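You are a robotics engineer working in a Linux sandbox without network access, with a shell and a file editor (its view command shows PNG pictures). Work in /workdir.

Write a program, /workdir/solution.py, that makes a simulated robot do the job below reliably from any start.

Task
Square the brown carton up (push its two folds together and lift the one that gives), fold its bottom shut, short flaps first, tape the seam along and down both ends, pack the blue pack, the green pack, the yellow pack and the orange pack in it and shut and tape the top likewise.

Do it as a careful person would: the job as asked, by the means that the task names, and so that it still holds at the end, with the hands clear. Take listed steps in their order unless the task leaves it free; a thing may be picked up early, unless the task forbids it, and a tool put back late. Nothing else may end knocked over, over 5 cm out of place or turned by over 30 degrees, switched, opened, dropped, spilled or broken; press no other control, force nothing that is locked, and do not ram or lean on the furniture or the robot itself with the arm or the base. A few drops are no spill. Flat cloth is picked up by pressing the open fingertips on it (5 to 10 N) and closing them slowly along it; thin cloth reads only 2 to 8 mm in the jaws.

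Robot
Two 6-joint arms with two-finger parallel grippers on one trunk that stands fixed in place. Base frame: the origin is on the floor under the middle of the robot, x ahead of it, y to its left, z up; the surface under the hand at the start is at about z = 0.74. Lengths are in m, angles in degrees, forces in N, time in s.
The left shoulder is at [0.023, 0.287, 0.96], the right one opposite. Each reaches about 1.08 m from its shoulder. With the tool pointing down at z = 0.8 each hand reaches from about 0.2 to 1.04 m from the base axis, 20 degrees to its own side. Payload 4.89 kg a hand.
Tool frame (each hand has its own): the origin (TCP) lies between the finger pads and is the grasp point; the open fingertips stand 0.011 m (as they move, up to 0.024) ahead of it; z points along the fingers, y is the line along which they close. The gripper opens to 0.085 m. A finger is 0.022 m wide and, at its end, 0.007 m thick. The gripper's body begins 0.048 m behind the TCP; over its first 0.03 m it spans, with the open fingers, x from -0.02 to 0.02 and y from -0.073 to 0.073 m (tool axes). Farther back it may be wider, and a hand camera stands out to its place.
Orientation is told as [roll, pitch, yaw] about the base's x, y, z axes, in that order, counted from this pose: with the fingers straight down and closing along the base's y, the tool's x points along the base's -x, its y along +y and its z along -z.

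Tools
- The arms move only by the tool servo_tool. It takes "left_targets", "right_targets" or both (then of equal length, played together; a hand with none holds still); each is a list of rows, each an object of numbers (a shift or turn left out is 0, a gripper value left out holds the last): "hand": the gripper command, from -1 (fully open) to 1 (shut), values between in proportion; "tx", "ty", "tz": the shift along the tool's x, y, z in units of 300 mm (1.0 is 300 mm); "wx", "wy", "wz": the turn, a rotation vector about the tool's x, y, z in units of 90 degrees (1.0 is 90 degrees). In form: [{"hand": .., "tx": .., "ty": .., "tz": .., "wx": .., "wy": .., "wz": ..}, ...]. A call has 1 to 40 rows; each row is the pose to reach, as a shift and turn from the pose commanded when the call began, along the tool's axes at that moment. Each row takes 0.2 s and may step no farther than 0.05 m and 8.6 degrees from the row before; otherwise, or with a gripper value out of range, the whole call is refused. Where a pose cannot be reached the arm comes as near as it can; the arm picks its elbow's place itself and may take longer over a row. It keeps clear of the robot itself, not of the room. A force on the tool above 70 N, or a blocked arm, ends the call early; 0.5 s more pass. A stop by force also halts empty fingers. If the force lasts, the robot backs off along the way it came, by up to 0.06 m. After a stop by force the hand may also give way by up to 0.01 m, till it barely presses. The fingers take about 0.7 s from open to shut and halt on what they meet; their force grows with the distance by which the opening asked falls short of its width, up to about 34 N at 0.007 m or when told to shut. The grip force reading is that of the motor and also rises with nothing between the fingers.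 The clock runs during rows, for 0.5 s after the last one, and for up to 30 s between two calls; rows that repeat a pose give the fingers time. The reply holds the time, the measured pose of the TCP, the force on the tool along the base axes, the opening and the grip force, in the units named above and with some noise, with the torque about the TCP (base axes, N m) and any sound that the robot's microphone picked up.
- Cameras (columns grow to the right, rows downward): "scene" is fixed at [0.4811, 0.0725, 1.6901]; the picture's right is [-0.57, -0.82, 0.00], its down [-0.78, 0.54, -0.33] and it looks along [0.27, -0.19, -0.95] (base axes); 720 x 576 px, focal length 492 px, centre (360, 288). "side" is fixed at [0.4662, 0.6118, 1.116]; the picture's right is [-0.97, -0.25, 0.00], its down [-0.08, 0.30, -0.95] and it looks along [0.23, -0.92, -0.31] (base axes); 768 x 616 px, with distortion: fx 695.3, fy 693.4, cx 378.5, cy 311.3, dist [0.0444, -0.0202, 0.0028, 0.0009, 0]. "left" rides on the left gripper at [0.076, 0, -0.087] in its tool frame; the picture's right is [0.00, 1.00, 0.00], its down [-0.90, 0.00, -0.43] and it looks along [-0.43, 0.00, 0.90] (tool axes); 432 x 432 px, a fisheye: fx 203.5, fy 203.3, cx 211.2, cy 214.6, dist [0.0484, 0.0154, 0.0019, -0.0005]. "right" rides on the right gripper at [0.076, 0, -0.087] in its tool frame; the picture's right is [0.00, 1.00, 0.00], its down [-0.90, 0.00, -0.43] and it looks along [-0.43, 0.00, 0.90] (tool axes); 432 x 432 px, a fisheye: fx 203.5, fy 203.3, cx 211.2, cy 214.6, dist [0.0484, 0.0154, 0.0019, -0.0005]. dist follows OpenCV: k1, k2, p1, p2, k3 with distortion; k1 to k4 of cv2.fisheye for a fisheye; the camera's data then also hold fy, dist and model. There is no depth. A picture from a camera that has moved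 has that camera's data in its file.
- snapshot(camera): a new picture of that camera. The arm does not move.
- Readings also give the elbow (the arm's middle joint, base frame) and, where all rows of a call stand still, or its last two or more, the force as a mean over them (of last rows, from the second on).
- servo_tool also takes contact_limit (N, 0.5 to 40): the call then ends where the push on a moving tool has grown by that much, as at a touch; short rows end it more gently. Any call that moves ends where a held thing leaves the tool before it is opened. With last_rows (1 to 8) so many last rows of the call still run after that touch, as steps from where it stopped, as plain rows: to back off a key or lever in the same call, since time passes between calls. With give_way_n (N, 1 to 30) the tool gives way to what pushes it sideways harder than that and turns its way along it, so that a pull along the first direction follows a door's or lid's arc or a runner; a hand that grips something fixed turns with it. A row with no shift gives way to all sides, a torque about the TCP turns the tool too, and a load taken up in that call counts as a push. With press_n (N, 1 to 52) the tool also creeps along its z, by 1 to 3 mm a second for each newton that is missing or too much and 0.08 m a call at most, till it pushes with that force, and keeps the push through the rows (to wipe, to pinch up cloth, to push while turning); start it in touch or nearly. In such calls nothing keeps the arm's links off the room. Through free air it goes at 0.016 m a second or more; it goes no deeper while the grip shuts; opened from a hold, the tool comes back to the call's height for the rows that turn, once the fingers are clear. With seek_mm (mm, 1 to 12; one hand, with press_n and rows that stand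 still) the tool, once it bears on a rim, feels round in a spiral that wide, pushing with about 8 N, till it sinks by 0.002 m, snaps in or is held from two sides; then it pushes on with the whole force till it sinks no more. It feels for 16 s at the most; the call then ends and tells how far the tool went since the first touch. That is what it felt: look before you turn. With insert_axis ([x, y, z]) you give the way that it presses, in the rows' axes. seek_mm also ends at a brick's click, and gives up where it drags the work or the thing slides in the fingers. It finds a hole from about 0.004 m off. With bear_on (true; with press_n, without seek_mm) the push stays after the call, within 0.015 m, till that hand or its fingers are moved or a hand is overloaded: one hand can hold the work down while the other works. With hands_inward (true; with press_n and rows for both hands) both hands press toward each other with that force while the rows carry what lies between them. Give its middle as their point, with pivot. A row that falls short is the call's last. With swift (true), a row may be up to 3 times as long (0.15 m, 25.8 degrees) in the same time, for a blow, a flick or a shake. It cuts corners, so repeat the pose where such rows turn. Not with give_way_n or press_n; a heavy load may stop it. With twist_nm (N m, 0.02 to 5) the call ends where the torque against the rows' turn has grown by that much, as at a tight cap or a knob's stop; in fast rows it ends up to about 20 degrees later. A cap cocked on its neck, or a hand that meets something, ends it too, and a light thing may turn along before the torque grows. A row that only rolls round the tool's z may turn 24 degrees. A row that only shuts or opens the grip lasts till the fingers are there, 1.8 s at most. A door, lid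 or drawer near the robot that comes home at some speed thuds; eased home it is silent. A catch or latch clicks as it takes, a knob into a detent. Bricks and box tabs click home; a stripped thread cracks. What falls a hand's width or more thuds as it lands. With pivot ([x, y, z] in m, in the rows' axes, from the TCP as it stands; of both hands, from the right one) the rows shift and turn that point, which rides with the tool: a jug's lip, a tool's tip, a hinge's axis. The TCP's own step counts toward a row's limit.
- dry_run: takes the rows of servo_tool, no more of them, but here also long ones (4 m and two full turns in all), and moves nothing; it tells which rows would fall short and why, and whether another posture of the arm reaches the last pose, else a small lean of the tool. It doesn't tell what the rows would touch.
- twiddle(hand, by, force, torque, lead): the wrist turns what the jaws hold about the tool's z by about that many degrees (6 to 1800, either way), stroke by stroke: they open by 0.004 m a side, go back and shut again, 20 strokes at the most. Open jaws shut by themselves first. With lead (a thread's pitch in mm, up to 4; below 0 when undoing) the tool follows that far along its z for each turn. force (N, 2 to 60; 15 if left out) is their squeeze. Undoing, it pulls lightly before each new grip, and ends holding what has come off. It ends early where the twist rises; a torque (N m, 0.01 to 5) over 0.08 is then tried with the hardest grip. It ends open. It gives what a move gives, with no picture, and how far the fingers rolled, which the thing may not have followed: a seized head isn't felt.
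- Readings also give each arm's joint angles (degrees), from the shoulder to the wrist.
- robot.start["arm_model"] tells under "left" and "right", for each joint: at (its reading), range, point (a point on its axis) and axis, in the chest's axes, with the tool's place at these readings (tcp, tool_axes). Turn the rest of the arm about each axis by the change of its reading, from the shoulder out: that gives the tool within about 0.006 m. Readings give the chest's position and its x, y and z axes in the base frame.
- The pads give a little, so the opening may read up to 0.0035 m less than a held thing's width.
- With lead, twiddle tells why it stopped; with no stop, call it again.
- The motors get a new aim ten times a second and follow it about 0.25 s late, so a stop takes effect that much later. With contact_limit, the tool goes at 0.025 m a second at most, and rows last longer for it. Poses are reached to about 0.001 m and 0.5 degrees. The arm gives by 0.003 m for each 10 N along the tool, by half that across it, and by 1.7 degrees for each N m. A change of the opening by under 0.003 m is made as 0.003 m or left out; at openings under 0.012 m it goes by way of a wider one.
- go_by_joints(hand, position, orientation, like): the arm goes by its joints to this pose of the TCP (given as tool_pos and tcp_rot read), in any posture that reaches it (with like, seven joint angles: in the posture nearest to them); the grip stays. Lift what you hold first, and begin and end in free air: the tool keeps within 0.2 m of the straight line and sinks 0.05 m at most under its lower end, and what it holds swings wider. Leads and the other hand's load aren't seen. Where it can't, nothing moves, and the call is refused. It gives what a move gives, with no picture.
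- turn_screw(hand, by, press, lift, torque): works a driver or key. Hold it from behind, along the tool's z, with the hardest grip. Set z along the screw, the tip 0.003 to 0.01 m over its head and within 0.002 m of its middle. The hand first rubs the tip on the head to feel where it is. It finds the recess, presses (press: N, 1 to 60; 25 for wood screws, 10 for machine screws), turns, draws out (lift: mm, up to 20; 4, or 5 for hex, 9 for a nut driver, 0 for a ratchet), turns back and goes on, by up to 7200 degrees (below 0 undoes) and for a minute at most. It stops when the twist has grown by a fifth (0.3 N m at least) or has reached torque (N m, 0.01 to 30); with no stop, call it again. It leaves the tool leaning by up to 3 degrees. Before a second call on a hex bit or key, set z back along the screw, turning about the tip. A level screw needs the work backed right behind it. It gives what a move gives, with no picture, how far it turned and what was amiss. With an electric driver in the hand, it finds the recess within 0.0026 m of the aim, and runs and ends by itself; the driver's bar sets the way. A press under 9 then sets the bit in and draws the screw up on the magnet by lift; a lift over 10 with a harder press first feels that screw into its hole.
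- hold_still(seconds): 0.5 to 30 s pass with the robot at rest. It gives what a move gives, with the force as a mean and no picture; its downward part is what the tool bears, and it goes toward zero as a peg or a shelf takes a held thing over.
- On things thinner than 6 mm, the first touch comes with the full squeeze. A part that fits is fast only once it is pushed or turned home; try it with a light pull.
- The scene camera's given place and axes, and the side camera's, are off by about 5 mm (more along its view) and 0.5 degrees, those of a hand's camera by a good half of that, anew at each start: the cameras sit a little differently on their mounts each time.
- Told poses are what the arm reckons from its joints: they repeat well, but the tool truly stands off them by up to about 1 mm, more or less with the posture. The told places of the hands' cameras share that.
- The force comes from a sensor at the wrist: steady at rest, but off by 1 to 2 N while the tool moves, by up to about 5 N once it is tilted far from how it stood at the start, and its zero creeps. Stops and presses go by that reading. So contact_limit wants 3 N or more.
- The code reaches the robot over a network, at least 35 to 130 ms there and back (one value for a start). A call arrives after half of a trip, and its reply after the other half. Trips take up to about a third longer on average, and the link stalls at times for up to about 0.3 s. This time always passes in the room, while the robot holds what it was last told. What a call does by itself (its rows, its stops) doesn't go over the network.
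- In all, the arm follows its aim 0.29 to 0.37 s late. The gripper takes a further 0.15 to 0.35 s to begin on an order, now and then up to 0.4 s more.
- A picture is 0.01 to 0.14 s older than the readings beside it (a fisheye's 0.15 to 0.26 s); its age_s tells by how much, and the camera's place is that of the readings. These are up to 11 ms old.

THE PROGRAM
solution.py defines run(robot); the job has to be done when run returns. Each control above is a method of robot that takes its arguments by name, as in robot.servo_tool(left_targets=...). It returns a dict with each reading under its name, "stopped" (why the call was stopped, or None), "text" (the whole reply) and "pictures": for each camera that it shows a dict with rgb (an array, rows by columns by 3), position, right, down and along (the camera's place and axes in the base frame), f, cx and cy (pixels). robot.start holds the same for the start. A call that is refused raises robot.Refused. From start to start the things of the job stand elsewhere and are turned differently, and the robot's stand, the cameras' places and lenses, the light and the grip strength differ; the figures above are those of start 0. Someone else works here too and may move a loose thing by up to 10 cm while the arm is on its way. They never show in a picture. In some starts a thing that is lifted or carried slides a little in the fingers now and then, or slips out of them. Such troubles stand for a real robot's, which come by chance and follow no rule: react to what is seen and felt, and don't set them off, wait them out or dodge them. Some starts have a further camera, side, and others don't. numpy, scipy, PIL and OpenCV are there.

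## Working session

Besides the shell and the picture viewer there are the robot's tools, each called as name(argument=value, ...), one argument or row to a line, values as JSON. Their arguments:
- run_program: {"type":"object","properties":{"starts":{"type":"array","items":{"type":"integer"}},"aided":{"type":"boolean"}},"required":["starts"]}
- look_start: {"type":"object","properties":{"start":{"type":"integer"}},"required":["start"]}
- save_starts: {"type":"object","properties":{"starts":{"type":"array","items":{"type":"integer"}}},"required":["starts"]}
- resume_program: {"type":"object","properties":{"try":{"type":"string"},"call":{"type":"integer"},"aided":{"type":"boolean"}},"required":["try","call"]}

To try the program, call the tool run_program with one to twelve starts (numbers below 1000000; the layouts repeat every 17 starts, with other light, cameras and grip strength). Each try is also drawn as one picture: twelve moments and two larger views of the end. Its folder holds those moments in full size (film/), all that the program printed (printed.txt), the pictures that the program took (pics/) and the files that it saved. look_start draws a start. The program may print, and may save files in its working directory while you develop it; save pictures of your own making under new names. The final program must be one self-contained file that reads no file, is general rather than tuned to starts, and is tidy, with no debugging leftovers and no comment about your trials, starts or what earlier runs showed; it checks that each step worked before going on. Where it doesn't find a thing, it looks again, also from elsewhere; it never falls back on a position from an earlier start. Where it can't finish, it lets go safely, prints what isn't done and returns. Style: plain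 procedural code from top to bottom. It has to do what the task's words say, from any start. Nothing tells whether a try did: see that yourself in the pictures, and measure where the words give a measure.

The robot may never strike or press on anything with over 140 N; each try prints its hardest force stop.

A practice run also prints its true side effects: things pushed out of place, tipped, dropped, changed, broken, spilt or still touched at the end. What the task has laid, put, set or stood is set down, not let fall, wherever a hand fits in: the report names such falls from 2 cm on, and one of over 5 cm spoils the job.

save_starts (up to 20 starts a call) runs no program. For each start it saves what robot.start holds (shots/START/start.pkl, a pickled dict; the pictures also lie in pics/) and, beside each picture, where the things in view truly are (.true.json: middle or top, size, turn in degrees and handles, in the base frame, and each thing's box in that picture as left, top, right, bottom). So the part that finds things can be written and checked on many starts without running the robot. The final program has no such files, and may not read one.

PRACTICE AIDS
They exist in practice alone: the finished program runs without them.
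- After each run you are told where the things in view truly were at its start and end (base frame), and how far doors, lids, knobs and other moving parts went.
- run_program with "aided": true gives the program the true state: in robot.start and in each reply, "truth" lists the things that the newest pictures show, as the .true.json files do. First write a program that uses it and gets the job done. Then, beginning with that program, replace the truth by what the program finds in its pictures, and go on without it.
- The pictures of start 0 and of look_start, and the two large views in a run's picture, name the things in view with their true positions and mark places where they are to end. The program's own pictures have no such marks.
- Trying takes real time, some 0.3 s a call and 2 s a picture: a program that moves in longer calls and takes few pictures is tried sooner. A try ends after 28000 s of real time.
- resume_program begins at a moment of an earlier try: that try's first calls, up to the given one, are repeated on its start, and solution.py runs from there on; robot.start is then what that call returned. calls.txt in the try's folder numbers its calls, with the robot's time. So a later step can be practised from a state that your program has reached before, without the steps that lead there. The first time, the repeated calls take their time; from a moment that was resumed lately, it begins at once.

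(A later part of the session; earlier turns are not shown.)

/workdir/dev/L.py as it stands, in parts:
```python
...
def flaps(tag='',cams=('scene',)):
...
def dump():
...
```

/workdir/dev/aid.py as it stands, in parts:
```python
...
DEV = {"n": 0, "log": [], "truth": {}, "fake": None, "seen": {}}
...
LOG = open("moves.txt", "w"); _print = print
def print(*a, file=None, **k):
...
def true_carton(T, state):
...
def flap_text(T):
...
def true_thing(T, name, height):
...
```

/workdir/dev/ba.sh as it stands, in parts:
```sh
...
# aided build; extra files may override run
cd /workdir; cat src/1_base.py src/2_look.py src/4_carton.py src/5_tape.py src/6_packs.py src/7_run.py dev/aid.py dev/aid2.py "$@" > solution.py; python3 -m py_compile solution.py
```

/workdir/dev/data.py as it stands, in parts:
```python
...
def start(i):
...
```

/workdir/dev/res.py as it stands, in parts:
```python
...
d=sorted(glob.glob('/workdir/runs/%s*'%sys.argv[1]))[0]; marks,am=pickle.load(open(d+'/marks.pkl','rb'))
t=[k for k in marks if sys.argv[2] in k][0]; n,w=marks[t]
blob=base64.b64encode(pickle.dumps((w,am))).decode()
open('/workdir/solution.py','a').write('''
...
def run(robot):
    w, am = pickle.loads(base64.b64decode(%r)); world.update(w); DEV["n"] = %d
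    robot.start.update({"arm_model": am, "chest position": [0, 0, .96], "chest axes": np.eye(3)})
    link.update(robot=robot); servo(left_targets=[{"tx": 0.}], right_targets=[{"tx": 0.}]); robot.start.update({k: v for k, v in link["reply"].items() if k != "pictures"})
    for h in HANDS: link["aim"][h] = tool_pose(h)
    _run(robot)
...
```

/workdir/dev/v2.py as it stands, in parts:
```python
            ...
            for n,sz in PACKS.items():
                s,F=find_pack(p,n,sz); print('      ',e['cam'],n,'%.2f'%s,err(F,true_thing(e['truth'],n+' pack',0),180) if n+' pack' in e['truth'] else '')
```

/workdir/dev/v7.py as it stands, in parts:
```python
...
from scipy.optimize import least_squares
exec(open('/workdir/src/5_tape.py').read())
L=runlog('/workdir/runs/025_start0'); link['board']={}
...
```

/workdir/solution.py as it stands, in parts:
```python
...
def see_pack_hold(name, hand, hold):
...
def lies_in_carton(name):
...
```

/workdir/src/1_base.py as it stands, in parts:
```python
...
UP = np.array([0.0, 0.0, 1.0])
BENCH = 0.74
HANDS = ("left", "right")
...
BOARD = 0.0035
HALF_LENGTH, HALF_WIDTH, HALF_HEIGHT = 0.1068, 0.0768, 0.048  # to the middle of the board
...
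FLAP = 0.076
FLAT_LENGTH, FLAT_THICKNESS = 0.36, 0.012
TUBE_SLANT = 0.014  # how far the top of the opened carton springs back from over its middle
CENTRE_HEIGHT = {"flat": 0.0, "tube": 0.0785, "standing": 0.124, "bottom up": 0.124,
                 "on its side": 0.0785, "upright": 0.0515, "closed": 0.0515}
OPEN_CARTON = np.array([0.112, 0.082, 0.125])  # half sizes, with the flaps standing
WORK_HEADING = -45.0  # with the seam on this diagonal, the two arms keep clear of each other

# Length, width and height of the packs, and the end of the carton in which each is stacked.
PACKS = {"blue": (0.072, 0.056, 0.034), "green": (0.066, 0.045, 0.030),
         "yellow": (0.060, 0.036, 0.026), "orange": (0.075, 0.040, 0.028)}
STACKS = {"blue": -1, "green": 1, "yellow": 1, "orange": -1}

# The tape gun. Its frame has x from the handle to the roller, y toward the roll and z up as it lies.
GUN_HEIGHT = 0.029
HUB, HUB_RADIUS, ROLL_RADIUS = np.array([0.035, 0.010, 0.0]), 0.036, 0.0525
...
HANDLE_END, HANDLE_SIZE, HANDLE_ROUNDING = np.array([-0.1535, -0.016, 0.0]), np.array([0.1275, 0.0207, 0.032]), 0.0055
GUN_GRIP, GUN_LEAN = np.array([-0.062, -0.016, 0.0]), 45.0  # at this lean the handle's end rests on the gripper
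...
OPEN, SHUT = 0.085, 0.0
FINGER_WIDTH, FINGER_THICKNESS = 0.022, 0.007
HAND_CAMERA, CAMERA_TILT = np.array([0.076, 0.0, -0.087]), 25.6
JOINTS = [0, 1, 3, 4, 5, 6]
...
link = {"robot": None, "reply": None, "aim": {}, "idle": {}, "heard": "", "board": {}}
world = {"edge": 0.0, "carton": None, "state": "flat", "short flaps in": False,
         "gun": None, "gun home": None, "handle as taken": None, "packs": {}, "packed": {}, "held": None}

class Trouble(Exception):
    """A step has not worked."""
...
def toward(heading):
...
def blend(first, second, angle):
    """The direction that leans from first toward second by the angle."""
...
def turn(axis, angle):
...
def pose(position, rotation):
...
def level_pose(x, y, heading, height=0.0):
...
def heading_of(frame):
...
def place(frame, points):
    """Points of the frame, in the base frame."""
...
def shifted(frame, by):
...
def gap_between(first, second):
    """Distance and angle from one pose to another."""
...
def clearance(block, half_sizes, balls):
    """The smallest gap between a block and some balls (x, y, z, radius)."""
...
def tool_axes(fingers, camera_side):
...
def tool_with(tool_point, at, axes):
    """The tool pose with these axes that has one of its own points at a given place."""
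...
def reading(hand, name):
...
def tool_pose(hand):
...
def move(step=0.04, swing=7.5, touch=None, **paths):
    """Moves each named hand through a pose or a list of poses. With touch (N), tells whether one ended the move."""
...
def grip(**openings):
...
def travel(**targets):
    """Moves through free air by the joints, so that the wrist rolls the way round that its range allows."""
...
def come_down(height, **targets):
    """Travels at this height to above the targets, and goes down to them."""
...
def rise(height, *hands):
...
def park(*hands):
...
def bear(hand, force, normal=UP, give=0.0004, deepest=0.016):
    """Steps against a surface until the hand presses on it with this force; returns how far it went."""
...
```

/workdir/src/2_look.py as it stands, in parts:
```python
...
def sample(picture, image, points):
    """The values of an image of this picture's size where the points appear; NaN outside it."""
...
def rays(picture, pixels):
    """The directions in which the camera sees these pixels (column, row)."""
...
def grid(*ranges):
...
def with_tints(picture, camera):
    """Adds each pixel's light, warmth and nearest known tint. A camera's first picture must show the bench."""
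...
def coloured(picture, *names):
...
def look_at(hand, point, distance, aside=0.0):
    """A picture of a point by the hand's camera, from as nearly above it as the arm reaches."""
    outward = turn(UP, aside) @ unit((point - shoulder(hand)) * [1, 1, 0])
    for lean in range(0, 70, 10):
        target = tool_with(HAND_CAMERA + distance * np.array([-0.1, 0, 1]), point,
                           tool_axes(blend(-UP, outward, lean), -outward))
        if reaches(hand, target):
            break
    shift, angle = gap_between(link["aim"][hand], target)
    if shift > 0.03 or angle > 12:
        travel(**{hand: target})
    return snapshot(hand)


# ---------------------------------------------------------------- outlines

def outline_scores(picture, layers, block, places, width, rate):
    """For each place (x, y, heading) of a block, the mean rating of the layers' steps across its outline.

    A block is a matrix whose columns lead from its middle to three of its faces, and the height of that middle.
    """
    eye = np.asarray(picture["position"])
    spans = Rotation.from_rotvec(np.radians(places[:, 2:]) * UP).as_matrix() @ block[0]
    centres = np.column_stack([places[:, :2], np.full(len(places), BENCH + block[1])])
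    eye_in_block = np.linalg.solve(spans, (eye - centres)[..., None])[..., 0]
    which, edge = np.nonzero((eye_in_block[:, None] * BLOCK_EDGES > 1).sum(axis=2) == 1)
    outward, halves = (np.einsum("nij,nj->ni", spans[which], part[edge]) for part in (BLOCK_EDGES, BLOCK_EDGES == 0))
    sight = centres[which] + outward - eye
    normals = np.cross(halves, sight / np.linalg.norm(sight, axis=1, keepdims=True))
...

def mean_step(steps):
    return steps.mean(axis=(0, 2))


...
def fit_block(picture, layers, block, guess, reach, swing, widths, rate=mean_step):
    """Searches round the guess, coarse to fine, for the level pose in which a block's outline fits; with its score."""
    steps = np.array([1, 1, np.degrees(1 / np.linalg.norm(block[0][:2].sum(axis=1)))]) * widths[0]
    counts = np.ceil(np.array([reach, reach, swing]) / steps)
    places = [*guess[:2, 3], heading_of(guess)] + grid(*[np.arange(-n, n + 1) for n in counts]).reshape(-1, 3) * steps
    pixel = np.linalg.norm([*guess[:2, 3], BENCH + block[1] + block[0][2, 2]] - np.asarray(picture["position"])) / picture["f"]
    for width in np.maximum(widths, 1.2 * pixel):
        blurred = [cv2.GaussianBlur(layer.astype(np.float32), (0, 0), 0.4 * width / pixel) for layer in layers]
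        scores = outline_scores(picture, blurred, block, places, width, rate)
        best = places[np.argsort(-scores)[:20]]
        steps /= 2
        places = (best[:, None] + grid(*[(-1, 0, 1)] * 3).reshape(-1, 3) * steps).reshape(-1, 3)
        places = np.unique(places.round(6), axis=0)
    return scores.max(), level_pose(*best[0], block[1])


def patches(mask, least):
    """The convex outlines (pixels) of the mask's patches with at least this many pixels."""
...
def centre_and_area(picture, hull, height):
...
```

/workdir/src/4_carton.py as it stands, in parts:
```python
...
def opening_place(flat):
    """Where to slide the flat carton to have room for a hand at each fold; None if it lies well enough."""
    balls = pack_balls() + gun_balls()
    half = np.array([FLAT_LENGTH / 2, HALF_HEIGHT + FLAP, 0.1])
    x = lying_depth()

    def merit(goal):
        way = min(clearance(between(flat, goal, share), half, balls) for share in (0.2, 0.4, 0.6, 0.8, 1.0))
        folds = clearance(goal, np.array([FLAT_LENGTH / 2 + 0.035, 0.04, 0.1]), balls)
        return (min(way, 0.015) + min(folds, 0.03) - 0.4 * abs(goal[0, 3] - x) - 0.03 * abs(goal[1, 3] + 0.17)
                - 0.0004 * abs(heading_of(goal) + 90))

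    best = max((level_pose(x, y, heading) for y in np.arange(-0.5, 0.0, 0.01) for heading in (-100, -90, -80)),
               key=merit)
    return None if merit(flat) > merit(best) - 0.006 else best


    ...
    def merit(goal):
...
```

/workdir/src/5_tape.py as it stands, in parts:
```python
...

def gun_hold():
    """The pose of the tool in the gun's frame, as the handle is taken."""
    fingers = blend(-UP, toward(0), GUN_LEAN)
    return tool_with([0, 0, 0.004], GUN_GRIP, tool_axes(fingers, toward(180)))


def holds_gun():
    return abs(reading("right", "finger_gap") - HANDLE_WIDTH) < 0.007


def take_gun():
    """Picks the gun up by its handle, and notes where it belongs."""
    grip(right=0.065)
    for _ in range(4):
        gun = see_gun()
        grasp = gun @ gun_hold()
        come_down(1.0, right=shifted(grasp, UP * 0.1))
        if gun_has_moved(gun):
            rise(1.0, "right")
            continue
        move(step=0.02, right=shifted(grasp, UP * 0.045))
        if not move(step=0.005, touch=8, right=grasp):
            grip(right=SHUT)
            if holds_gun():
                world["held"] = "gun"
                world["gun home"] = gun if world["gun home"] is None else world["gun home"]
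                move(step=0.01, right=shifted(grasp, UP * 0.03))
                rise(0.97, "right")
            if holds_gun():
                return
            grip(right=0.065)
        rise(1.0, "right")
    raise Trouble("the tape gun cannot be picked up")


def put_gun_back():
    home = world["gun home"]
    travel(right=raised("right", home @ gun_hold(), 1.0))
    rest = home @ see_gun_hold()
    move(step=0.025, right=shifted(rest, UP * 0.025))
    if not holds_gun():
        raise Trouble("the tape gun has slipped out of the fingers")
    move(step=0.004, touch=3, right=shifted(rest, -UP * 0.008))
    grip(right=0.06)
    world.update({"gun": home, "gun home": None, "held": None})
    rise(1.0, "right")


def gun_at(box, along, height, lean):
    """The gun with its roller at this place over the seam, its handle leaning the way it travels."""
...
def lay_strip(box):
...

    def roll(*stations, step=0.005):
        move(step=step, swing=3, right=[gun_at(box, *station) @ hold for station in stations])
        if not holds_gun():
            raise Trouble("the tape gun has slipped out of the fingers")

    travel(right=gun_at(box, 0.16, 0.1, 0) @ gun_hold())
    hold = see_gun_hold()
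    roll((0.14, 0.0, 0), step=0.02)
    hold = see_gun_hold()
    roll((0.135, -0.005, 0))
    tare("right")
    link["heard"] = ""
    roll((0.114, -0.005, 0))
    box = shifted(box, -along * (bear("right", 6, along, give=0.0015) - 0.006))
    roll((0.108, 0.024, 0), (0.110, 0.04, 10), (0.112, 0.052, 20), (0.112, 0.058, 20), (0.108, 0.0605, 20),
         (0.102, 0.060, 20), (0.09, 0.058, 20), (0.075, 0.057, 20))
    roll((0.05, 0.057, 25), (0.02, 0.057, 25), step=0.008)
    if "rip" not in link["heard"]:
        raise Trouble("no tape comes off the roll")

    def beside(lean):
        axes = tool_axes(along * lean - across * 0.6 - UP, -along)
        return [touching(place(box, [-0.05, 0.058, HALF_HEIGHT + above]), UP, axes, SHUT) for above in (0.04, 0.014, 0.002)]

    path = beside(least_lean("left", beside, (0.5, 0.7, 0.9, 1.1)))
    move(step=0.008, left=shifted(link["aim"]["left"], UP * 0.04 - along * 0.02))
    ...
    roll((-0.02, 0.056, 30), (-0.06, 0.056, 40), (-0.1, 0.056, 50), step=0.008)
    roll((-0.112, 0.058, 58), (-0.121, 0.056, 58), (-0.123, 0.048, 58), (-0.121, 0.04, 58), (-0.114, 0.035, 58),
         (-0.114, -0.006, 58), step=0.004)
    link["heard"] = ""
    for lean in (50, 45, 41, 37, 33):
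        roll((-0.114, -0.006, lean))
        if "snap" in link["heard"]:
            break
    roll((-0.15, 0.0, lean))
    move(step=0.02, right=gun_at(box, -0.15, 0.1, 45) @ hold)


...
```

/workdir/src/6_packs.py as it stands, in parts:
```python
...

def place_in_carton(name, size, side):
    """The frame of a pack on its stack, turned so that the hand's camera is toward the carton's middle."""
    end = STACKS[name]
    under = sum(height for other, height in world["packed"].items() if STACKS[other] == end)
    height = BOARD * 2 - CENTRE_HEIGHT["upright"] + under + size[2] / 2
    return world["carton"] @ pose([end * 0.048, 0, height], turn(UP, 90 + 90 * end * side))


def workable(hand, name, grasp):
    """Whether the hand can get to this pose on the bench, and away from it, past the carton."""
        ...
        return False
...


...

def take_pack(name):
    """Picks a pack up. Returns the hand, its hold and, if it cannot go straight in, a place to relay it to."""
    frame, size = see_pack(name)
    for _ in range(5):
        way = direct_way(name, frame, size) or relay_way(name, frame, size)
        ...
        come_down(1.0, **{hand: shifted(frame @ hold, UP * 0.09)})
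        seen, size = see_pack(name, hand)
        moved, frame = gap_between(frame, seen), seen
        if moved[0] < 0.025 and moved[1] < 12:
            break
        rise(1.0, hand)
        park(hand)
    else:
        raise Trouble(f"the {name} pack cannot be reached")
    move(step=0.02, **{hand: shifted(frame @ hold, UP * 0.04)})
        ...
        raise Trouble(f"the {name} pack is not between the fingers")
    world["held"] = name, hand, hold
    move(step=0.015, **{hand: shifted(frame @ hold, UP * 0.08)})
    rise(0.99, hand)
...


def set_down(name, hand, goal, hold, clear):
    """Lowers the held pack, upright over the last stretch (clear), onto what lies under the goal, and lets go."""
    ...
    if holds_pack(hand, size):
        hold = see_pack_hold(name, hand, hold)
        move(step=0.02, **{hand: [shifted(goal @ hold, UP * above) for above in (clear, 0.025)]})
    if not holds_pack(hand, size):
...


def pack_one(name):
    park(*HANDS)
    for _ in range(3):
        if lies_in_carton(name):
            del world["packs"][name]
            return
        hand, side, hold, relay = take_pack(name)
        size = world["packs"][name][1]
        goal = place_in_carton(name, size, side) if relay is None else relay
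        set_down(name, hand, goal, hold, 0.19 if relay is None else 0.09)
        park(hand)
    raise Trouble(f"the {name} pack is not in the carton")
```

```bash
cd /workdir; python3 - <<'E'
p='src/2_look.py'; s=open(p).read()
s=s.replace('''def mean_step(steps):
    return steps.mean(axis=(0, 2))''','''def mean_step(steps):
    return np.clip(steps, -1, 1).mean(axis=(0, 2))''')
s=s.replace('''        scores = outline_scores(picture, blurred, block, places, width, rate)
''','''        scores = outline_scores(picture, blurred, block, places, width, rate)
        scores -= 0.04 * np.linalg.norm(places[:, :2] - guess[:2, 3], axis=1) / reach
''')
s=s.replace('''    return snapshot(hand)

''','''    return snapshot(hand)


def search(what, hand, point, distance, find):
    """Looks at the point, then from elsewhere, till find gives a frame; then looks again from above that."""
    for offset in ((0, 0, 0), (0, 0.12, 0.05), None, (0, -0.12, 0.05), (-0.12, 0, 0.05), (0.06, 0, 0.08)):
        if offset is None:
            park(hand)
        frame = find(snapshot("scene") if offset is None else look_at(hand, point + offset, distance))
        if frame is not None and (offset != (0, 0, 0) or np.linalg.norm((frame[:3, 3] - point)[:2]) > 0.05):
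            closer = find(look_at(hand, frame[:3, 3], distance))
            frame = frame if closer is None else closer
        if frame is not None:
            return frame
    raise Trouble(f"the {what} is not to be seen")

''',1)
open(p,'w').write(s)
p='src/1_base.py'; s=open(p).read()
s=s.replace("-0.087]), 25.6","-0.087]), 25.4")
s=s.replace('''# Length, width and height of the packs, and the end of the carton in which each is stacked.''','# Length, width and height of the packs.')
s=s.replace('''STACKS = {"blue": -1, "green": 1, "yellow": 1, "orange": -1}\n''','')
open(p,'w').write(s)
E
cat > src/3_see.py <<'E'
# ---------------------------------------------------------------- finding the carton

def find_edge(picture):
    """The x of the bench's front edge, where the wood begins; or None."""
    xs = np.arange(0.35, 0.85, 0.002)
    warmth = sample(picture, picture["warmth"], grid(xs, np.arange(-0.8, 0.1, 0.01), [BENCH]))
    rises = ((warmth[6:] > -0.28) & (warmth[:-6] <= -0.28)).mean(axis=(1, 2))
    return xs[3:-3][rises > 0.8 * rises.max()].max() - 0.004 if rises.max() > 0.2 else None


def carton_block(state):
    """The block that the carton fills in this state; of an open carton, only the rim."""
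    length, width, tall = HALF_LENGTH, HALF_WIDTH + BOARD / 2, HALF_HEIGHT + FLAP
    if state in ("standing", "upright"):
        return np.diag([length - 0.001, width, 0.0001]), CENTRE_HEIGHT[state] + tall
    half = {"flat": (FLAT_LENGTH / 2 - 0.001, tall, FLAT_THICKNESS / 2), "tube": (length, tall, width),
            "bottom up": (length, width, tall - FLAP / 2), "on its side": (length, tall - FLAP / 2, width),
            "closed": (length, width, HALF_HEIGHT + BOARD)}[state]
    spans = np.diag(half)
    spans[0, 2] = TUBE_SLANT * (state == "tube")
    return spans, half[2]


def find_carton(picture, state, guess, reach, swing):
    """The score and the frame of the carton: its board is a little warmer than the wood, and its inside is dark."""
    block, middle = carton_block(state), pose([0, -FLAP / 2 * (state == "on its side"), 0], np.eye(3))
    if state in ("standing", "upright"):
        layer = -picture["light"] / 0.4
    else:
        layer = np.clip((picture["warmth"] + 0.09) / 0.07, 0, 1)
    score, rough = fit_block(picture, [layer], block, guess @ middle, reach, swing, [0.014, 0.012, 0.012, 0.012])
    frame = fit_block(picture, [3 * picture["warmth"], picture["light"]], block, rough, 0.006, 1.5,
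                      [0.003] * 3, sharpness)[1]
    frame[2, 3] = BENCH + CENTRE_HEIGHT[state]
    return score, frame @ np.linalg.inv(middle)


def slots_shown(picture, flat):
    """How much shows of the two dark slots between the flat carton's upper flaps."""
    vs = np.linspace(HALF_HEIGHT + 0.01, HALF_HEIGHT + FLAP - 0.01, 10)
    points = grid(SLOT + np.linspace(-0.016, 0.016, 33), np.r_[-vs, vs], [FLAT_THICKNESS])
    light = sample(picture, picture["light"], place(flat, points))
    return np.mean(np.median(light, axis=0) - light[6:-6].min(axis=0) > 0.2)


def tape_shown(picture, box, start, end):
    """How much of the line between two points of the carton is taped."""
    points = np.linspace(start, end, 20)[:, None] + np.outer([-0.05, 0.05, -0.01, 0.01], [0, 1, 0])
    warmth = sample(picture, picture["warmth"], place(box, points))
    return np.mean(warmth[:, 2:].min(axis=1) - warmth[:, :2].max(axis=1) > 0.2)


def see_carton(*states, reach=0.11, swing=30):
    """The carton's frame. Notes in which of the states it is; the first is the one expected."""
    def find(picture):
        fits = []
        for state in states:
            score, frame = find_carton(picture, state, world["carton"], reach, swing)
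            if score < 0.35 or (state == "flat" and slots_shown(picture, frame) < 0.6):
                continue
            if state == "bottom up":
                score += 0.5 * tape_shown(picture, frame, *SEAM) - 0.25
            fits.append((score + 0.05 * (state == states[0]) + 0.2 * (state == "flat"), state, frame))
        if not fits:
            return None
        _, world["state"], world["carton"] = max(fits, key=lambda fit: fit[0])
        return world["carton"]

    middle = np.array([*world["carton"][:2, 3], BENCH + max(CENTRE_HEIGHT[state] for state in states)])
    return search("carton", "right", middle, 0.38, find)


def check_tape(box):
    """Looks from each end for the tape down that end and along the seam."""
    for hand, end in (("right", SEAM[1]), ("left", SEAM[0])):
        picture = look_at(hand, place(box, [2.4 * end[0], 0, 0]), 0.3, aside=50)
        corner = np.array([np.sign(end[0]) * (HALF_LENGTH + BOARD / 2), 0, HALF_HEIGHT])
        shown = tape_shown(picture, box, end * [0, 0, 1], end), tape_shown(picture, box, corner - UP * 0.008, corner - UP * 0.03)
        park(hand)
        if min(shown) < 0.7:
            raise Trouble("the tape is not along the seam and down both ends")


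# ---------------------------------------------------------------- finding the tape gun

def find_gun(picture):
    """The gun's frame from its red hub, ringed by tape, and its red handle; or None."""
    hulls = patches(coloured(picture, "red"), 60)
    arm = HANDLE_END + [HANDLE_SIZE[0] / 2, 0, 0] - HUB
    for hull in hulls:
        hub, area = centre_and_area(picture, hull, 2 * GUN_HEIGHT)
        ring = hub + np.array([toward(angle) for angle in range(0, 360, 10)]) * (HUB_RADIUS + ROLL_RADIUS) / 2
        taped = np.mean(sample(picture, coloured(picture, "tape", "orange"), ring) > 0.5)
        if not 0.7 < area / (np.pi * HUB_RADIUS ** 2) < 1.25 or taped < 0.6:
            continue
        for other in hulls:
            handle, area = centre_and_area(picture, other, GUN_HEIGHT + 0.005)
            offset = (handle - hub)[:2]
            if abs(np.linalg.norm(offset) - np.linalg.norm(arm)) < 0.015 and 0.8 < area / HANDLE_SIZE[:2].prod() < 2.2:
                heading = np.degrees(np.arctan2(offset[1], offset[0]) - np.arctan2(arm[1], arm[0]))
                return level_pose(*hub[:2], heading, GUN_HEIGHT) @ pose(-HUB, np.eye(3))
    return None


def see_gun():
    world["gun"] = search("tape gun", "right", world["gun"][:3, 3], 0.3, find_gun)
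    return world["gun"]


def gun_hold():
    """The pose of the tool in the gun's frame, as the handle is taken."""
    return tool_with([0, 0, 0.004], GUN_GRIP, tool_axes(blend(-UP, toward(0), GUN_LEAN), toward(180)))


def see_handle():
    """How the end of the held handle, close before the camera, is off its place: x, y, z (mm) and tilt."""
    picture, mount = snapshot("right"), gun_hold()[:3, :3]
    along = blend(mount[:, 2], -mount[:, 0], CAMERA_TILT)
    picture.update(right=mount[:, 1], down=np.cross(along, mount[:, 1]), along=along)
    hulls = patches(coloured(picture, "red"), 3000)
    if not hulls:
        raise Trouble("the tape gun's handle is not in the hand")
    outline = cv2.polylines(np.zeros(picture["light"].shape, np.uint8), [max(hulls, key=cv2.contourArea)], True, 1)
    pixels = np.argwhere(outline[2:-2, 2:-2])[::5, ::-1] + 2
    sights = place(gun_hold(), HAND_CAMERA) + rays(picture, pixels)[:, None] * np.arange(0.01, 0.09, 0.0005)[:, None]

    def misses(off):
        handle = pose(HANDLE_END + off[:3] / 1000, turn([0, 1, 0], off[3]))
        beyond = abs(place(np.linalg.inv(handle), sights) - HANDLE_SIZE * [0.5, 0, 0]) - HANDLE_SIZE / 2 + HANDLE_ROUNDING
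        gaps = np.linalg.norm(np.maximum(beyond, 0), axis=2) + np.minimum(beyond.max(axis=2), 0) - HANDLE_ROUNDING
        return gaps.min(axis=1) * 1000

    return optimize.least_squares(misses, np.zeros(4), loss="soft_l1", f_scale=0.2).x


def see_gun_hold():
    """The pose of the tool in the held gun's frame, after whatever the gun has slid or tilted in the fingers."""
    along, _, across, tilt = see_handle() - world["handle as taken"] * [0, 1, 1, 1]
    if abs(across) < 1.5 and abs(tilt) < 4:
        across, tilt = 0.0, 0.0
    moved = tool_with(HANDLE_END, HANDLE_END + np.array([along, 0, across]) / 1000, turn([0, 1, 0], tilt))
    return np.linalg.inv(moved) @ gun_hold()


# ---------------------------------------------------------------- finding the packs

def in_carton(point):
    return clearance(world["carton"], np.array([HALF_LENGTH, HALF_WIDTH, 1]), [*point, 0]) == 0


def pile_at(point):
    """The height over the bench at which a pack comes to rest here."""
    if world["state"] != "upright" or not in_carton(point):
        return 0.0
    return max([2 * BOARD] + [frame[2, 3] + size[2] / 2 - BENCH for frame, size in world["packed"].values()
                              if clearance(frame, np.array([size[0] / 2, size[1] / 2, 1]), [*point, 0.025]) < 0])


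def find_pack(picture, name):
    """The score, the frame and the size of the pack as it lies, from the patches of its colour."""
    length, width, height = PACKS[name]
    fits = [(0.0, None, None)]
    for hull in patches(coloured(picture, name), 60):
        floor = pile_at(centre_and_area(picture, hull, height)[0])
        centre, area = centre_and_area(picture, hull, floor + height / 2)
        if not (0.5 < area / (length * width) < 3.5 and 0 < centre[0] - world["edge"] < 0.6 and abs(centre[1]) < 0.7):
            continue
        filled = cv2.fillConvexPoly(np.zeros(picture["light"].shape, np.float32), hull, 1)
        for size, doubt in (((length, width, height), 0), ((length, height, width), 0.1), ((width, height, length), 0.1)):
            score, frame = fit_block(picture, [filled], (np.diag(size) / 2, floor + size[2] / 2),
                                     level_pose(*centre[:2], 0), 0.01, 90, [0.005, 0.004, 0.003, 0.003, 0.003])
            fits.append((score - doubt, frame, size))
            if score > 0.85:
                break
    return max(fits, key=lambda fit: fit[0])


def note_packs(picture, wanted):
    """Notes the packs that the picture shows well and that are not packed yet. Returns the wanted one's frame."""
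    found = None
    for name in [name for name in PACKS if name not in world["packed"]]:
        score, frame, size = find_pack(picture, name)
        if score > (0.65 if name == wanted else 0.8):
            world["packs"][name] = frame, size
            found = frame if name == wanted else found
    return found


def see_pack(name):
    """The frame and the size of a pack, on the bench or in the carton."""
    point = world["packs"][name][0][:3, 3] if name in world["packs"] else np.array([world["edge"] + 0.17, 0.06, BENCH])
    hand = "left" if point[1] > -0.15 else "right"
    search(f"{name} pack", hand, point, 0.36, lambda picture: note_packs(picture, name))
    park(hand)
    return world["packs"][name]


def survey():
    """Finds the bench's edge, the flat carton, the tape gun and the packs."""
    for y in (-0.33, -0.45, -0.2):
        edge = find_edge(look_at("right", np.array([0.74, y, BENCH]), 0.42))
        if edge is not None:
            break
    else:
        raise Trouble("the bench's edge is not to be seen")
    world.update(edge=edge, carton=level_pose(edge + 0.17, -0.27, -90))
    flat = see_carton("flat", reach=0.2, swing=60)
    world["gun"] = level_pose(edge + 0.2, flat[1, 3] - 0.3, 0, GUN_HEIGHT)
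    see_gun()
    park("right")
    for name in PACKS:
        if name not in world["packs"]:
            see_pack(name)


E
python3 - <<'E'
p='/workdir/src/1_base.py'; s=open(p).read()
s=s.replace("TUBE_SLANT =","SLOT = -0.03  # where the upper flaps of the flat carton meet\nTUBE_SLANT =")
s=s.replace("OPEN_CARTON =","SEAM = np.array([[-0.1, 0, HALF_HEIGHT + BOARD / 2], [0.1, 0, HALF_HEIGHT + BOARD / 2]])\nOPEN_CARTON =")
open(p,'w').write(s)

p='/workdir/src/5_tape.py'; s=open(p).read()
a=s.index('def gun_hold'); b=s.index('def put_gun_back')
s=s[:a]+'''def holds_gun():
    return abs(reading("right", "finger_gap") - HANDLE_SIZE[1]) < 0.007


def take_gun():
    """Picks the gun up by its handle, and notes where it belongs."""
    grip(right=0.065)
    for _ in range(4):
        grasp = see_gun() @ gun_hold()
        come_down(1.0, right=shifted(grasp, UP * 0.06))
        if not move(step=0.005, touch=8, right=grasp):
            grip(right=SHUT)
            handle = see_handle() if holds_gun() else None
            if handle is not None and abs(handle[:3]).max() < 10:
                if world["gun home"] is None:
                    world["gun home"] = world["gun"] @ pose([handle[0] / 1000, 0, 0], np.eye(3))
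                world.update({"held": "gun", "handle as taken": handle})
                move(step=0.01, right=shifted(grasp, UP * 0.03))
                rise(0.97, "right")
                if holds_gun():
                    return
            grip(right=0.065)
        rise(1.0, "right")
    raise Trouble("the tape gun cannot be picked up")


'''+s[b:]
s=s.replace('''    def roll(*stations, step=0.005):
        move(step=step, swing=3, right=[gun_at(box, *station) @ hold for station in stations])
        if not holds_gun():
            raise Trouble("the tape gun has slipped out of the fingers")

    travel(right=gun_at(box, 0.16, 0.1, 0) @ gun_hold())
    hold = see_gun_hold()
    roll((0.14, 0.0, 0), step=0.02)
    hold = see_gun_hold()
    roll((0.135, -0.005, 0))
''','''    def roll(*stations, step=0.005):
        hold = shifted(see_gun_hold(), toward(0) * trim)
        move(step=step, swing=3, right=[gun_at(box, *station) @ hold for station in stations])
        if not holds_gun():
            raise Trouble("the tape gun has slipped out of the fingers")

    trim = 0.0
    travel(right=gun_at(box, 0.16, 0.1, 0) @ gun_hold())
    roll((0.14, 0.0, 0), step=0.02)
    roll((0.135, -0.005, 0))
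''')
s=s.replace('''    roll((0.05, 0.057, 25), (0.02, 0.057, 25), step=0.008)
''','''    trim = bear("right", 6, give=0.0006, deepest=0.008)
    roll((0.05, 0.057, 25), (0.02, 0.057, 25), step=0.008)
''')
s=s.replace('''    roll((-0.15, 0.0, lean))
    move(step=0.02, right=gun_at(box, -0.15, 0.1, 45) @ hold)
''','''    roll((-0.13, -0.003, lean), (-0.15, 0.0, lean))
    move(step=0.02, right=shifted(link["aim"]["right"], UP * 0.1))
''')
open(p,'w').write(s)

p='/workdir/src/6_packs.py'; s=open(p).read()
a=s.index('def place_in_carton'); b=s.index('def workable')
s=s[:a]+'''def place_in_carton(size, side):
    """The frame of a pack on the lower of two piles, turned so that the hand's camera is toward the middle."""
    end = min((-1, 1), key=lambda end: round(pile_at(place(world["carton"], [end * 0.048, 0, 0])), 3))
    point = place(world["carton"], [end * 0.048, 0, 0])
    return level_pose(*point[:2], heading_of(world["carton"]) + 90 + 90 * end * side, pile_at(point) + size[2] / 2)


'''+s[b:]
s=s.replace("place_in_carton(name, size","place_in_carton(size")
s=s.replace('''def take_pack(name):
    """Picks a pack up. Returns the hand, its hold and, if it cannot go straight in, a place to relay it to."""
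    frame, size = see_pack(name)
''','''def take_pack(name):
    """Picks a pack up. Returns the hand, its hold and, if it cannot go straight in, a place to relay it to."""
    frame, size = world["packs"][name]
''')
s=s.replace('''        seen, size = see_pack(name, hand)
        moved, frame = gap_between(frame, seen), seen
        if moved[0] < 0.025 and moved[1] < 12:
            break
        rise(1.0, hand)
        park(hand)
''','''        seen = note_packs(snapshot(hand), name)
        if seen is not None and world["packs"][name][1] == size:
            seen = min((seen, seen @ pose([0, 0, 0], turn(UP, 180))), key=lambda one: gap_between(frame, one)[1])
            shift, angle = gap_between(frame, seen)
            if shift < 0.02 and angle < 12:
                frame = seen
                break
        rise(1.0, hand)
        park(hand)
        frame, size = see_pack(name)
''')
s=s.replace('''    world["held"] = name, hand, hold
''','''    world["packs"][name], world["held"] = (frame, size), (name, hand, hold)
''')
s=s.replace('''        hold = see_pack_hold(name, hand, hold)
''','').replace("for above in (clear, 0.025)]","for above in (clear, 0.03)]")
s=s.replace('''        if lies_in_carton(name):
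            del world["packs"][name]
            return
''','''        if in_carton(see_pack(name)[0][:3, 3]):
            world["packed"][name] = world["packs"].pop(name)
            return
''').replace('''        set_down(name, hand, goal, hold, 0.19 if relay is None else 0.09)
        park(hand)
''','''        set_down(name, hand, goal, hold, 0.19 if relay is None else 0.09)
        park(hand)
''').replace('''    park(*HANDS)
    for _ in range(3):
        if in_carton''','''    park(*HANDS)
    for _ in range(4):
        if in_carton''')
open(p,'w').write(s)

p='/workdir/src/4_carton.py'; s=open(p).read()
s=s.replace("return None if merit(flat) > merit(best) - 0.006 else best","return None if merit(flat) > merit(best) - 0.009 else best")
open(p,'w').write(s)
E
cat > dev/aid3.py <<'E'

# ---------------------------------------------------------------- DEV: real vision, logged against the truth
def snapshot(camera, raw=snapshot):
    return with_tints(raw(camera), camera)
def mm(F, G, mod=360): return "%.1f %.1f h%.1f" % (*((F - G)[:2, 3] * 1000), (heading_of(F) - heading_of(G) + mod / 2) % mod - mod / 2)
def note(*a): print("   >>", DEV["n"], *a, file=LOG)
def find_carton(picture, state, guess, reach, swing, raw=find_carton):
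    s, F = raw(picture, state, guess, reach, swing); e = ""
    try: e = mm(F, true_carton(DEV["truth"], state))
    except Exception: pass
    note("carton", state, "%.2f" % s, F[:2, 3], "%.1f" % heading_of(F), "| moved", mm(F, guess), "| err", e, "slots %.2f" % slots_shown(picture, F) if state == "flat" else "", flap_text(DEV["truth"]))
    return s, F
def find_gun(picture, raw=find_gun):
    F = raw(picture); note("gun", None if F is None else (F[:2, 3], round(heading_of(F))), mm(F, true_thing(DEV["truth"], "red tape gun", 0)) if F is not None and "red tape gun" in DEV["truth"] else "")
    return F
def find_pack(picture, name, raw=find_pack):
    s, F, size = raw(picture, name); t = DEV["truth"].get(name + " pack")
    note(name, "%.2f" % s, "" if F is None else F[:3, 3], "" if size in (None, PACKS[name]) else size, t and F is not None and mm(F, true_thing(DEV["truth"], name + " pack", 0), 180), t and (t["centre"], t["tilt"]))
    return s, F, size
def see_handle(raw=see_handle):
    q = raw(); t = DEV["truth"].get("red tape gun")
    note("handle", q.round(1), t and ((place(gun_hold(), place(np.linalg.inv(tool_pose("right")), t["centre"])) * 1000).round(1), t["tilt"]))
    return q
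def tape_shown(picture, box, a, b, raw=tape_shown):
    v = raw(picture, box, a, b); note("tape", v); return v
_attempt = attempt
def attempt(title, *a):
    DEV.setdefault("marks", {})[title] = (DEV["n"], pickle.loads(pickle.dumps(world)), dict(link["board"])); pickle.dump((DEV["marks"], link["robot"].start.get("arm_model")), open("marks.pkl", "wb")); print("== %d %s" % (DEV["n"], title), file=LOG)
    return _attempt(title, *a)
E
cat > dev/bv.sh <<'E'
#!/bin/bash
# real vision + logging (works aided or not); extra files may override run
cd /workdir; cat src/[1-7]_*.py dev/aid.py dev/aid3.py "$@" > solution.py; python3 -m py_compile solution.py
E
cat > dev/bf.sh <<'E'
#!/bin/bash
# final build
cd /workdir; cat src/[1-7]_*.py > solution.py; python3 -m py_compile solution.py
E
chmod +x dev/b[vf].sh; sed -i 's/n,w=marks\[t\]/n,w,bd=marks[t]/; s/pickle.dumps((w,am))/pickle.dumps((w,am,bd))/; s/w, am = pickle.loads(base64.b64decode(%r)); /w, am, link["board"] = pickle.loads(base64.b64decode(%r)); /' dev/res.py
cd dev; python3 v2.py 2>&1 | grep -v "^      " | cut -c1-110 | head -3; sed -i 's/s,F=find_pack(p,n,sz)/s,F,_=find_pack(p,n)/' v2.py; python3 v2.py | grep -E "standing|upright|side|gun" | cut -c1-110; ./bv.sh
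```

```text
start0 0 scene gun True edge 0.5460000000000002
Traceback (most recent call last):
  File "/workdir/dev/v2.py", line 17, in <module>
start0 0 scene gun True edge 0.5460000000000002
start0 1 right gun  -0.4  -3.1  -0.2 edge 0.5520000000000002
start0 12 standing    0.81   1.2  -2.4  -0.3 | in box frame [ 2.5077 -0.9072] tube 0.37
start0 14 standing    0.81   1.1  -2.9  -0.4 | in box frame [ 2.8176 -1.2363] tube 0.36
start0 18 right gun  -1.2  -3.5   0.0 edge 0.5520000000000002
start0 29 on its side 0.76   0.7  -0.9  -0.3 | in box frame [0.8866 0.6597] bott 0.70 upri 0.24
start0 31 on its side 0.75   0.4  -1.1  -0.2 | in box frame [1.1164 0.3477] bott 0.68 upri 0.26
start0 33 upright     0.77   0.3  -2.2  -1.1 | in box frame [ 1.7239 -1.3363] on i 0.52
start0 35 upright     0.78   0.0  -2.4  -0.7 | in box frame [ 1.7406 -1.719 ] on i 0.51
start10 0 scene gun True edge 0.6960000000000003
start10 1 right gun  -1.0  -2.7   1.0 edge 0.7040000000000003
start10 14 standing    0.87   2.9   0.8   0.8 | in box frame [-0.0575  3.0551] tube 0.26
start10 16 standing    0.86   1.7   0.4   0.7 | in box frame [0.0442 1.7028] tube 0.28
start10 18 standing    0.92   1.6   2.3   0.9 | in box frame [-0.476   2.7072] tube 0.35
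start10 22 right gun True edge None
start6 0 scene gun False edge 0.6020000000000002
start6 1 right gun  -0.7   0.8   0.5 edge 0.6100000000000002
start6 10 standing    0.80   1.7   2.7   0.6 | in box frame [-0.6332  3.1037] tube 0.30
start6 12 standing    0.80   2.6   2.7   0.6 | in box frame [-0.009   3.7098] tube 0.39
start6 16 right gun True edge None
```

run_program(
  starts=[3,0],
  aided=true,
)

```text
start 3: the program ran to its end; ended at 780 s after 322 calls; force stops 0; side effects: none; picture: runs/027_start3/film.png
truly, at the start (base frame, m): brown carton middle [0.714, -0.076, 0.742], turned -88.0 degrees; blue pack middle [0.682, 0.174, 0.757], turned -83.0 degrees; brown carton inside top [0.672, -0.077, 0.818], turned -88.0 degrees; green pack middle [0.806, 0.1, 0.755], turned 136.0 degrees; yellow pack middle [0.885, 0.236, 0.753], turned -180.0 degrees; orange pack middle [0.774, 0.201, 0.754], turned 86.0 degrees; brown carton back bottom flap middle [0.633, -0.229, 0.751], turned to 0.0 degrees (shut 90.0, open 0.0); brown carton right bottom flap middle [0.638, -0.259, 0.744], turned to -0.0 degrees (shut 90.0, open 0.0); brown carton back wall middle [0.72, -0.226, 0.751], turned to 178.0 degrees (shut 90.0, open 0.0); brown carton right wall middle [0.721, -0.256, 0.744], turned to 2.0 degrees (shut 90.0, open 0.0); brown carton front bottom flap middle [0.628, -0.079, 0.742], turned to 0.0 degrees (shut 90.0, open 0.0); brown carton left bottom flap middle [0.631, -0.049, 0.748], turned to 0.0 degrees (shut 90.0, open 0.0); brown carton back top flap middle [0.806, -0.222, 0.751], turned to 0.0 degrees (shut 90.0, open 0.0); brown carton right top flap middle [0.803, -0.253, 0.744], turned to -0.0 degrees (shut 90.0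, open 0.0); brown carton left wall middle [0.713, -0.046, 0.748], turned to 2.0 degrees (shut 90.0, open 0.0); brown carton front top flap middle [0.801, -0.073, 0.742], turned to 0.0 degrees (shut 90.0, open 0.0)
truly, at the end (base frame, m): brown carton middle [0.768, -0.045, 0.79], turned -46.0 degrees; blue pack middle [0.676, -0.064, 0.764], turned 135.0 degrees; brown carton inside top [0.713, -0.098, 0.748], turned -46.0 degrees; green pack middle [0.749, -0.138, 0.762], turned 135.0 degrees; yellow pack middle [0.748, -0.139, 0.79], turned 134.0 degrees; orange pack middle [0.774, 0.201, 0.754], turned 86.0 degrees
truly, parts that move: brown carton back bottom flap turns from 90 (shut) to 0 (open) degrees: 0 at the start, 0 to 90.4 on the way, 90 at the end; brown carton right bottom flap turns from 90 (shut) to 0 (open) degrees: -0 at the start, -0 to 93.8 on the way, 89.7 at the end; brown carton back wall turns from 90 (shut) to 0 (open) degrees: 178 at the start, 45 to 178 on the way, 91.9 at the end; brown carton right wall turns from 90 (shut) to 0 (open) degrees: 2 at the start, 2 to 135.1 on the way, 88.1 at the end; brown carton front bottom flap turns from 90 (shut) to 0 (open) degrees: 0 at the start, 0 to 90.3 on the way, 90 at the end; brown carton left bottom flap turns from 90 (shut) to 0 (open) degrees: 0 at the start, 0 to 93.7 on the way, 89.7 at the end; brown carton back top flap turns from 90 (shut) to 0 (open) degrees: 0 at the start, -0.7 to 1.2 on the way, 0.8 at the end; brown carton right top flap turns from 90 (shut) to 0 (open) degrees: -0 at the start, -0 to -0 on the way, -0 at the end
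Trying to pack the yellow pack: a pose is out of reach.
Trying to pack the yellow pack: the yellow pack is not to be seen.
Trying to pack the yellow pack: the yellow pack is not to be seen.
Trying to pack the yellow pack: the yellow pack is not to be seen.
Trying to pack the yellow pack: the yellow pack is not to be seen.
Not done: pack the yellow pack; pack the orange pack; shut and tape its top; take the hands clear.

start 0: the program ran to its end; ended at 835 s after 348 calls; force stops 0; side effects: wr reel0 was pushed out of place; picture: runs/027_start0/film.png
truly, at the start (base frame, m): brown carton middle [0.782, -0.224, 0.742], turned -101.0 degrees; blue pack middle [0.623, 0.027, 0.757], turned -38.0 degrees; brown carton inside top [0.741, -0.217, 0.818], turned -101.0 degrees; green pack middle [0.771, -0.018, 0.755], turned 150.0 degrees; yellow pack middle [0.85, 0.106, 0.753], turned -177.0 degrees; orange pack middle [0.859, 0.014, 0.754], turned 99.0 degrees; brown carton back bottom flap middle [0.67, -0.356, 0.751], turned to 0.0 degrees (shut 90.0, open 0.0); brown carton right bottom flap middle [0.668, -0.386, 0.744], turned to -0.0 degrees (shut 90.0, open 0.0); brown carton back wall middle [0.755, -0.372, 0.751], turned to 178.0 degrees (shut 90.0, open 0.0); brown carton front bottom flap middle [0.698, -0.208, 0.742], turned to 0.0 degrees (shut 90.0, open 0.0); brown carton left bottom flap middle [0.707, -0.179, 0.748], turned to 0.0 degrees (shut 90.0, open 0.0); brown carton left wall middle [0.788, -0.195, 0.748], turned to 2.0 degrees (shut 90.0, open 0.0); brown carton back top flap middle [0.839, -0.388, 0.751], turned to 0.0 degrees (shut 90.0, open 0.0); red tape gun middle [0.768, -0.574, 0.769], turned 5.0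 degrees; brown carton front top flap middle [0.867, -0.24, 0.742], turned to 0.0 degrees (shut 90.0, open 0.0); brown carton left top flap middle [0.869, -0.21, 0.748], turned to 0.0 degrees (shut 90.0, open 0.0)
truly, at the end (base frame, m): brown carton middle [0.763, -0.147, 0.79], turned -45.0 degrees; blue pack middle [0.678, -0.165, 0.764], turned 132.0 degrees; brown carton inside top [0.709, -0.202, 0.748], turned -45.0 degrees; green pack middle [0.747, -0.243, 0.762], turned -48.0 degrees; yellow pack middle [0.745, -0.241, 0.79], turned 131.0 degrees; orange pack middle [0.859, 0.014, 0.754], turned 99.0 degrees; brown carton back top flap middle [0.658, -0.259, 0.876], turned to 0.7 degrees (shut 90.0, open 0.0)
truly, parts that move: brown carton back bottom flap turns from 90 (shut) to 0 (open) degrees: 0 at the start, 0 to 90.4 on the way, 90 at the end; brown carton right bottom flap turns from 90 (shut) to 0 (open) degrees: -0 at the start, -0 to 93.2 on the way, 89.7 at the end; brown carton back wall turns from 90 (shut) to 0 (open) degrees: 178 at the start, 45 to 178 on the way, 91.5 at the end; brown carton front bottom flap turns from 90 (shut) to 0 (open) degrees: 0 at the start, 0 to 90.3 on the way, 90 at the end; brown carton left bottom flap turns from 90 (shut) to 0 (open) degrees: 0 at the start, 0 to 93.5 on the way, 89.7 at the end; brown carton left wall turns from 90 (shut) to 0 (open) degrees: 2 at the start, 2 to 135.1 on the way, 88.5 at the end; brown carton back top flap turns from 90 (shut) to 0 (open) degrees: 0 at the start, -0.6 to 0.7 on the way, 0.7 at the end; brown carton front top flap turns from 90 (shut) to 0 (open) degrees: 0 at the start, 0 to 5.8 on the way, 1.1 at the end
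Trying to pack the yellow pack: the yellow pack is not to be seen.
Trying to pack the yellow pack: the yellow pack is not to be seen.
Trying to pack the yellow pack: the yellow pack is not to be seen.
Trying to pack the yellow pack: the yellow pack is not to be seen.
Trying to pack the yellow pack: the yellow pack is not to be seen.
Not done: pack the yellow pack; pack the orange pack; shut and tape its top; take the hands clear.
```

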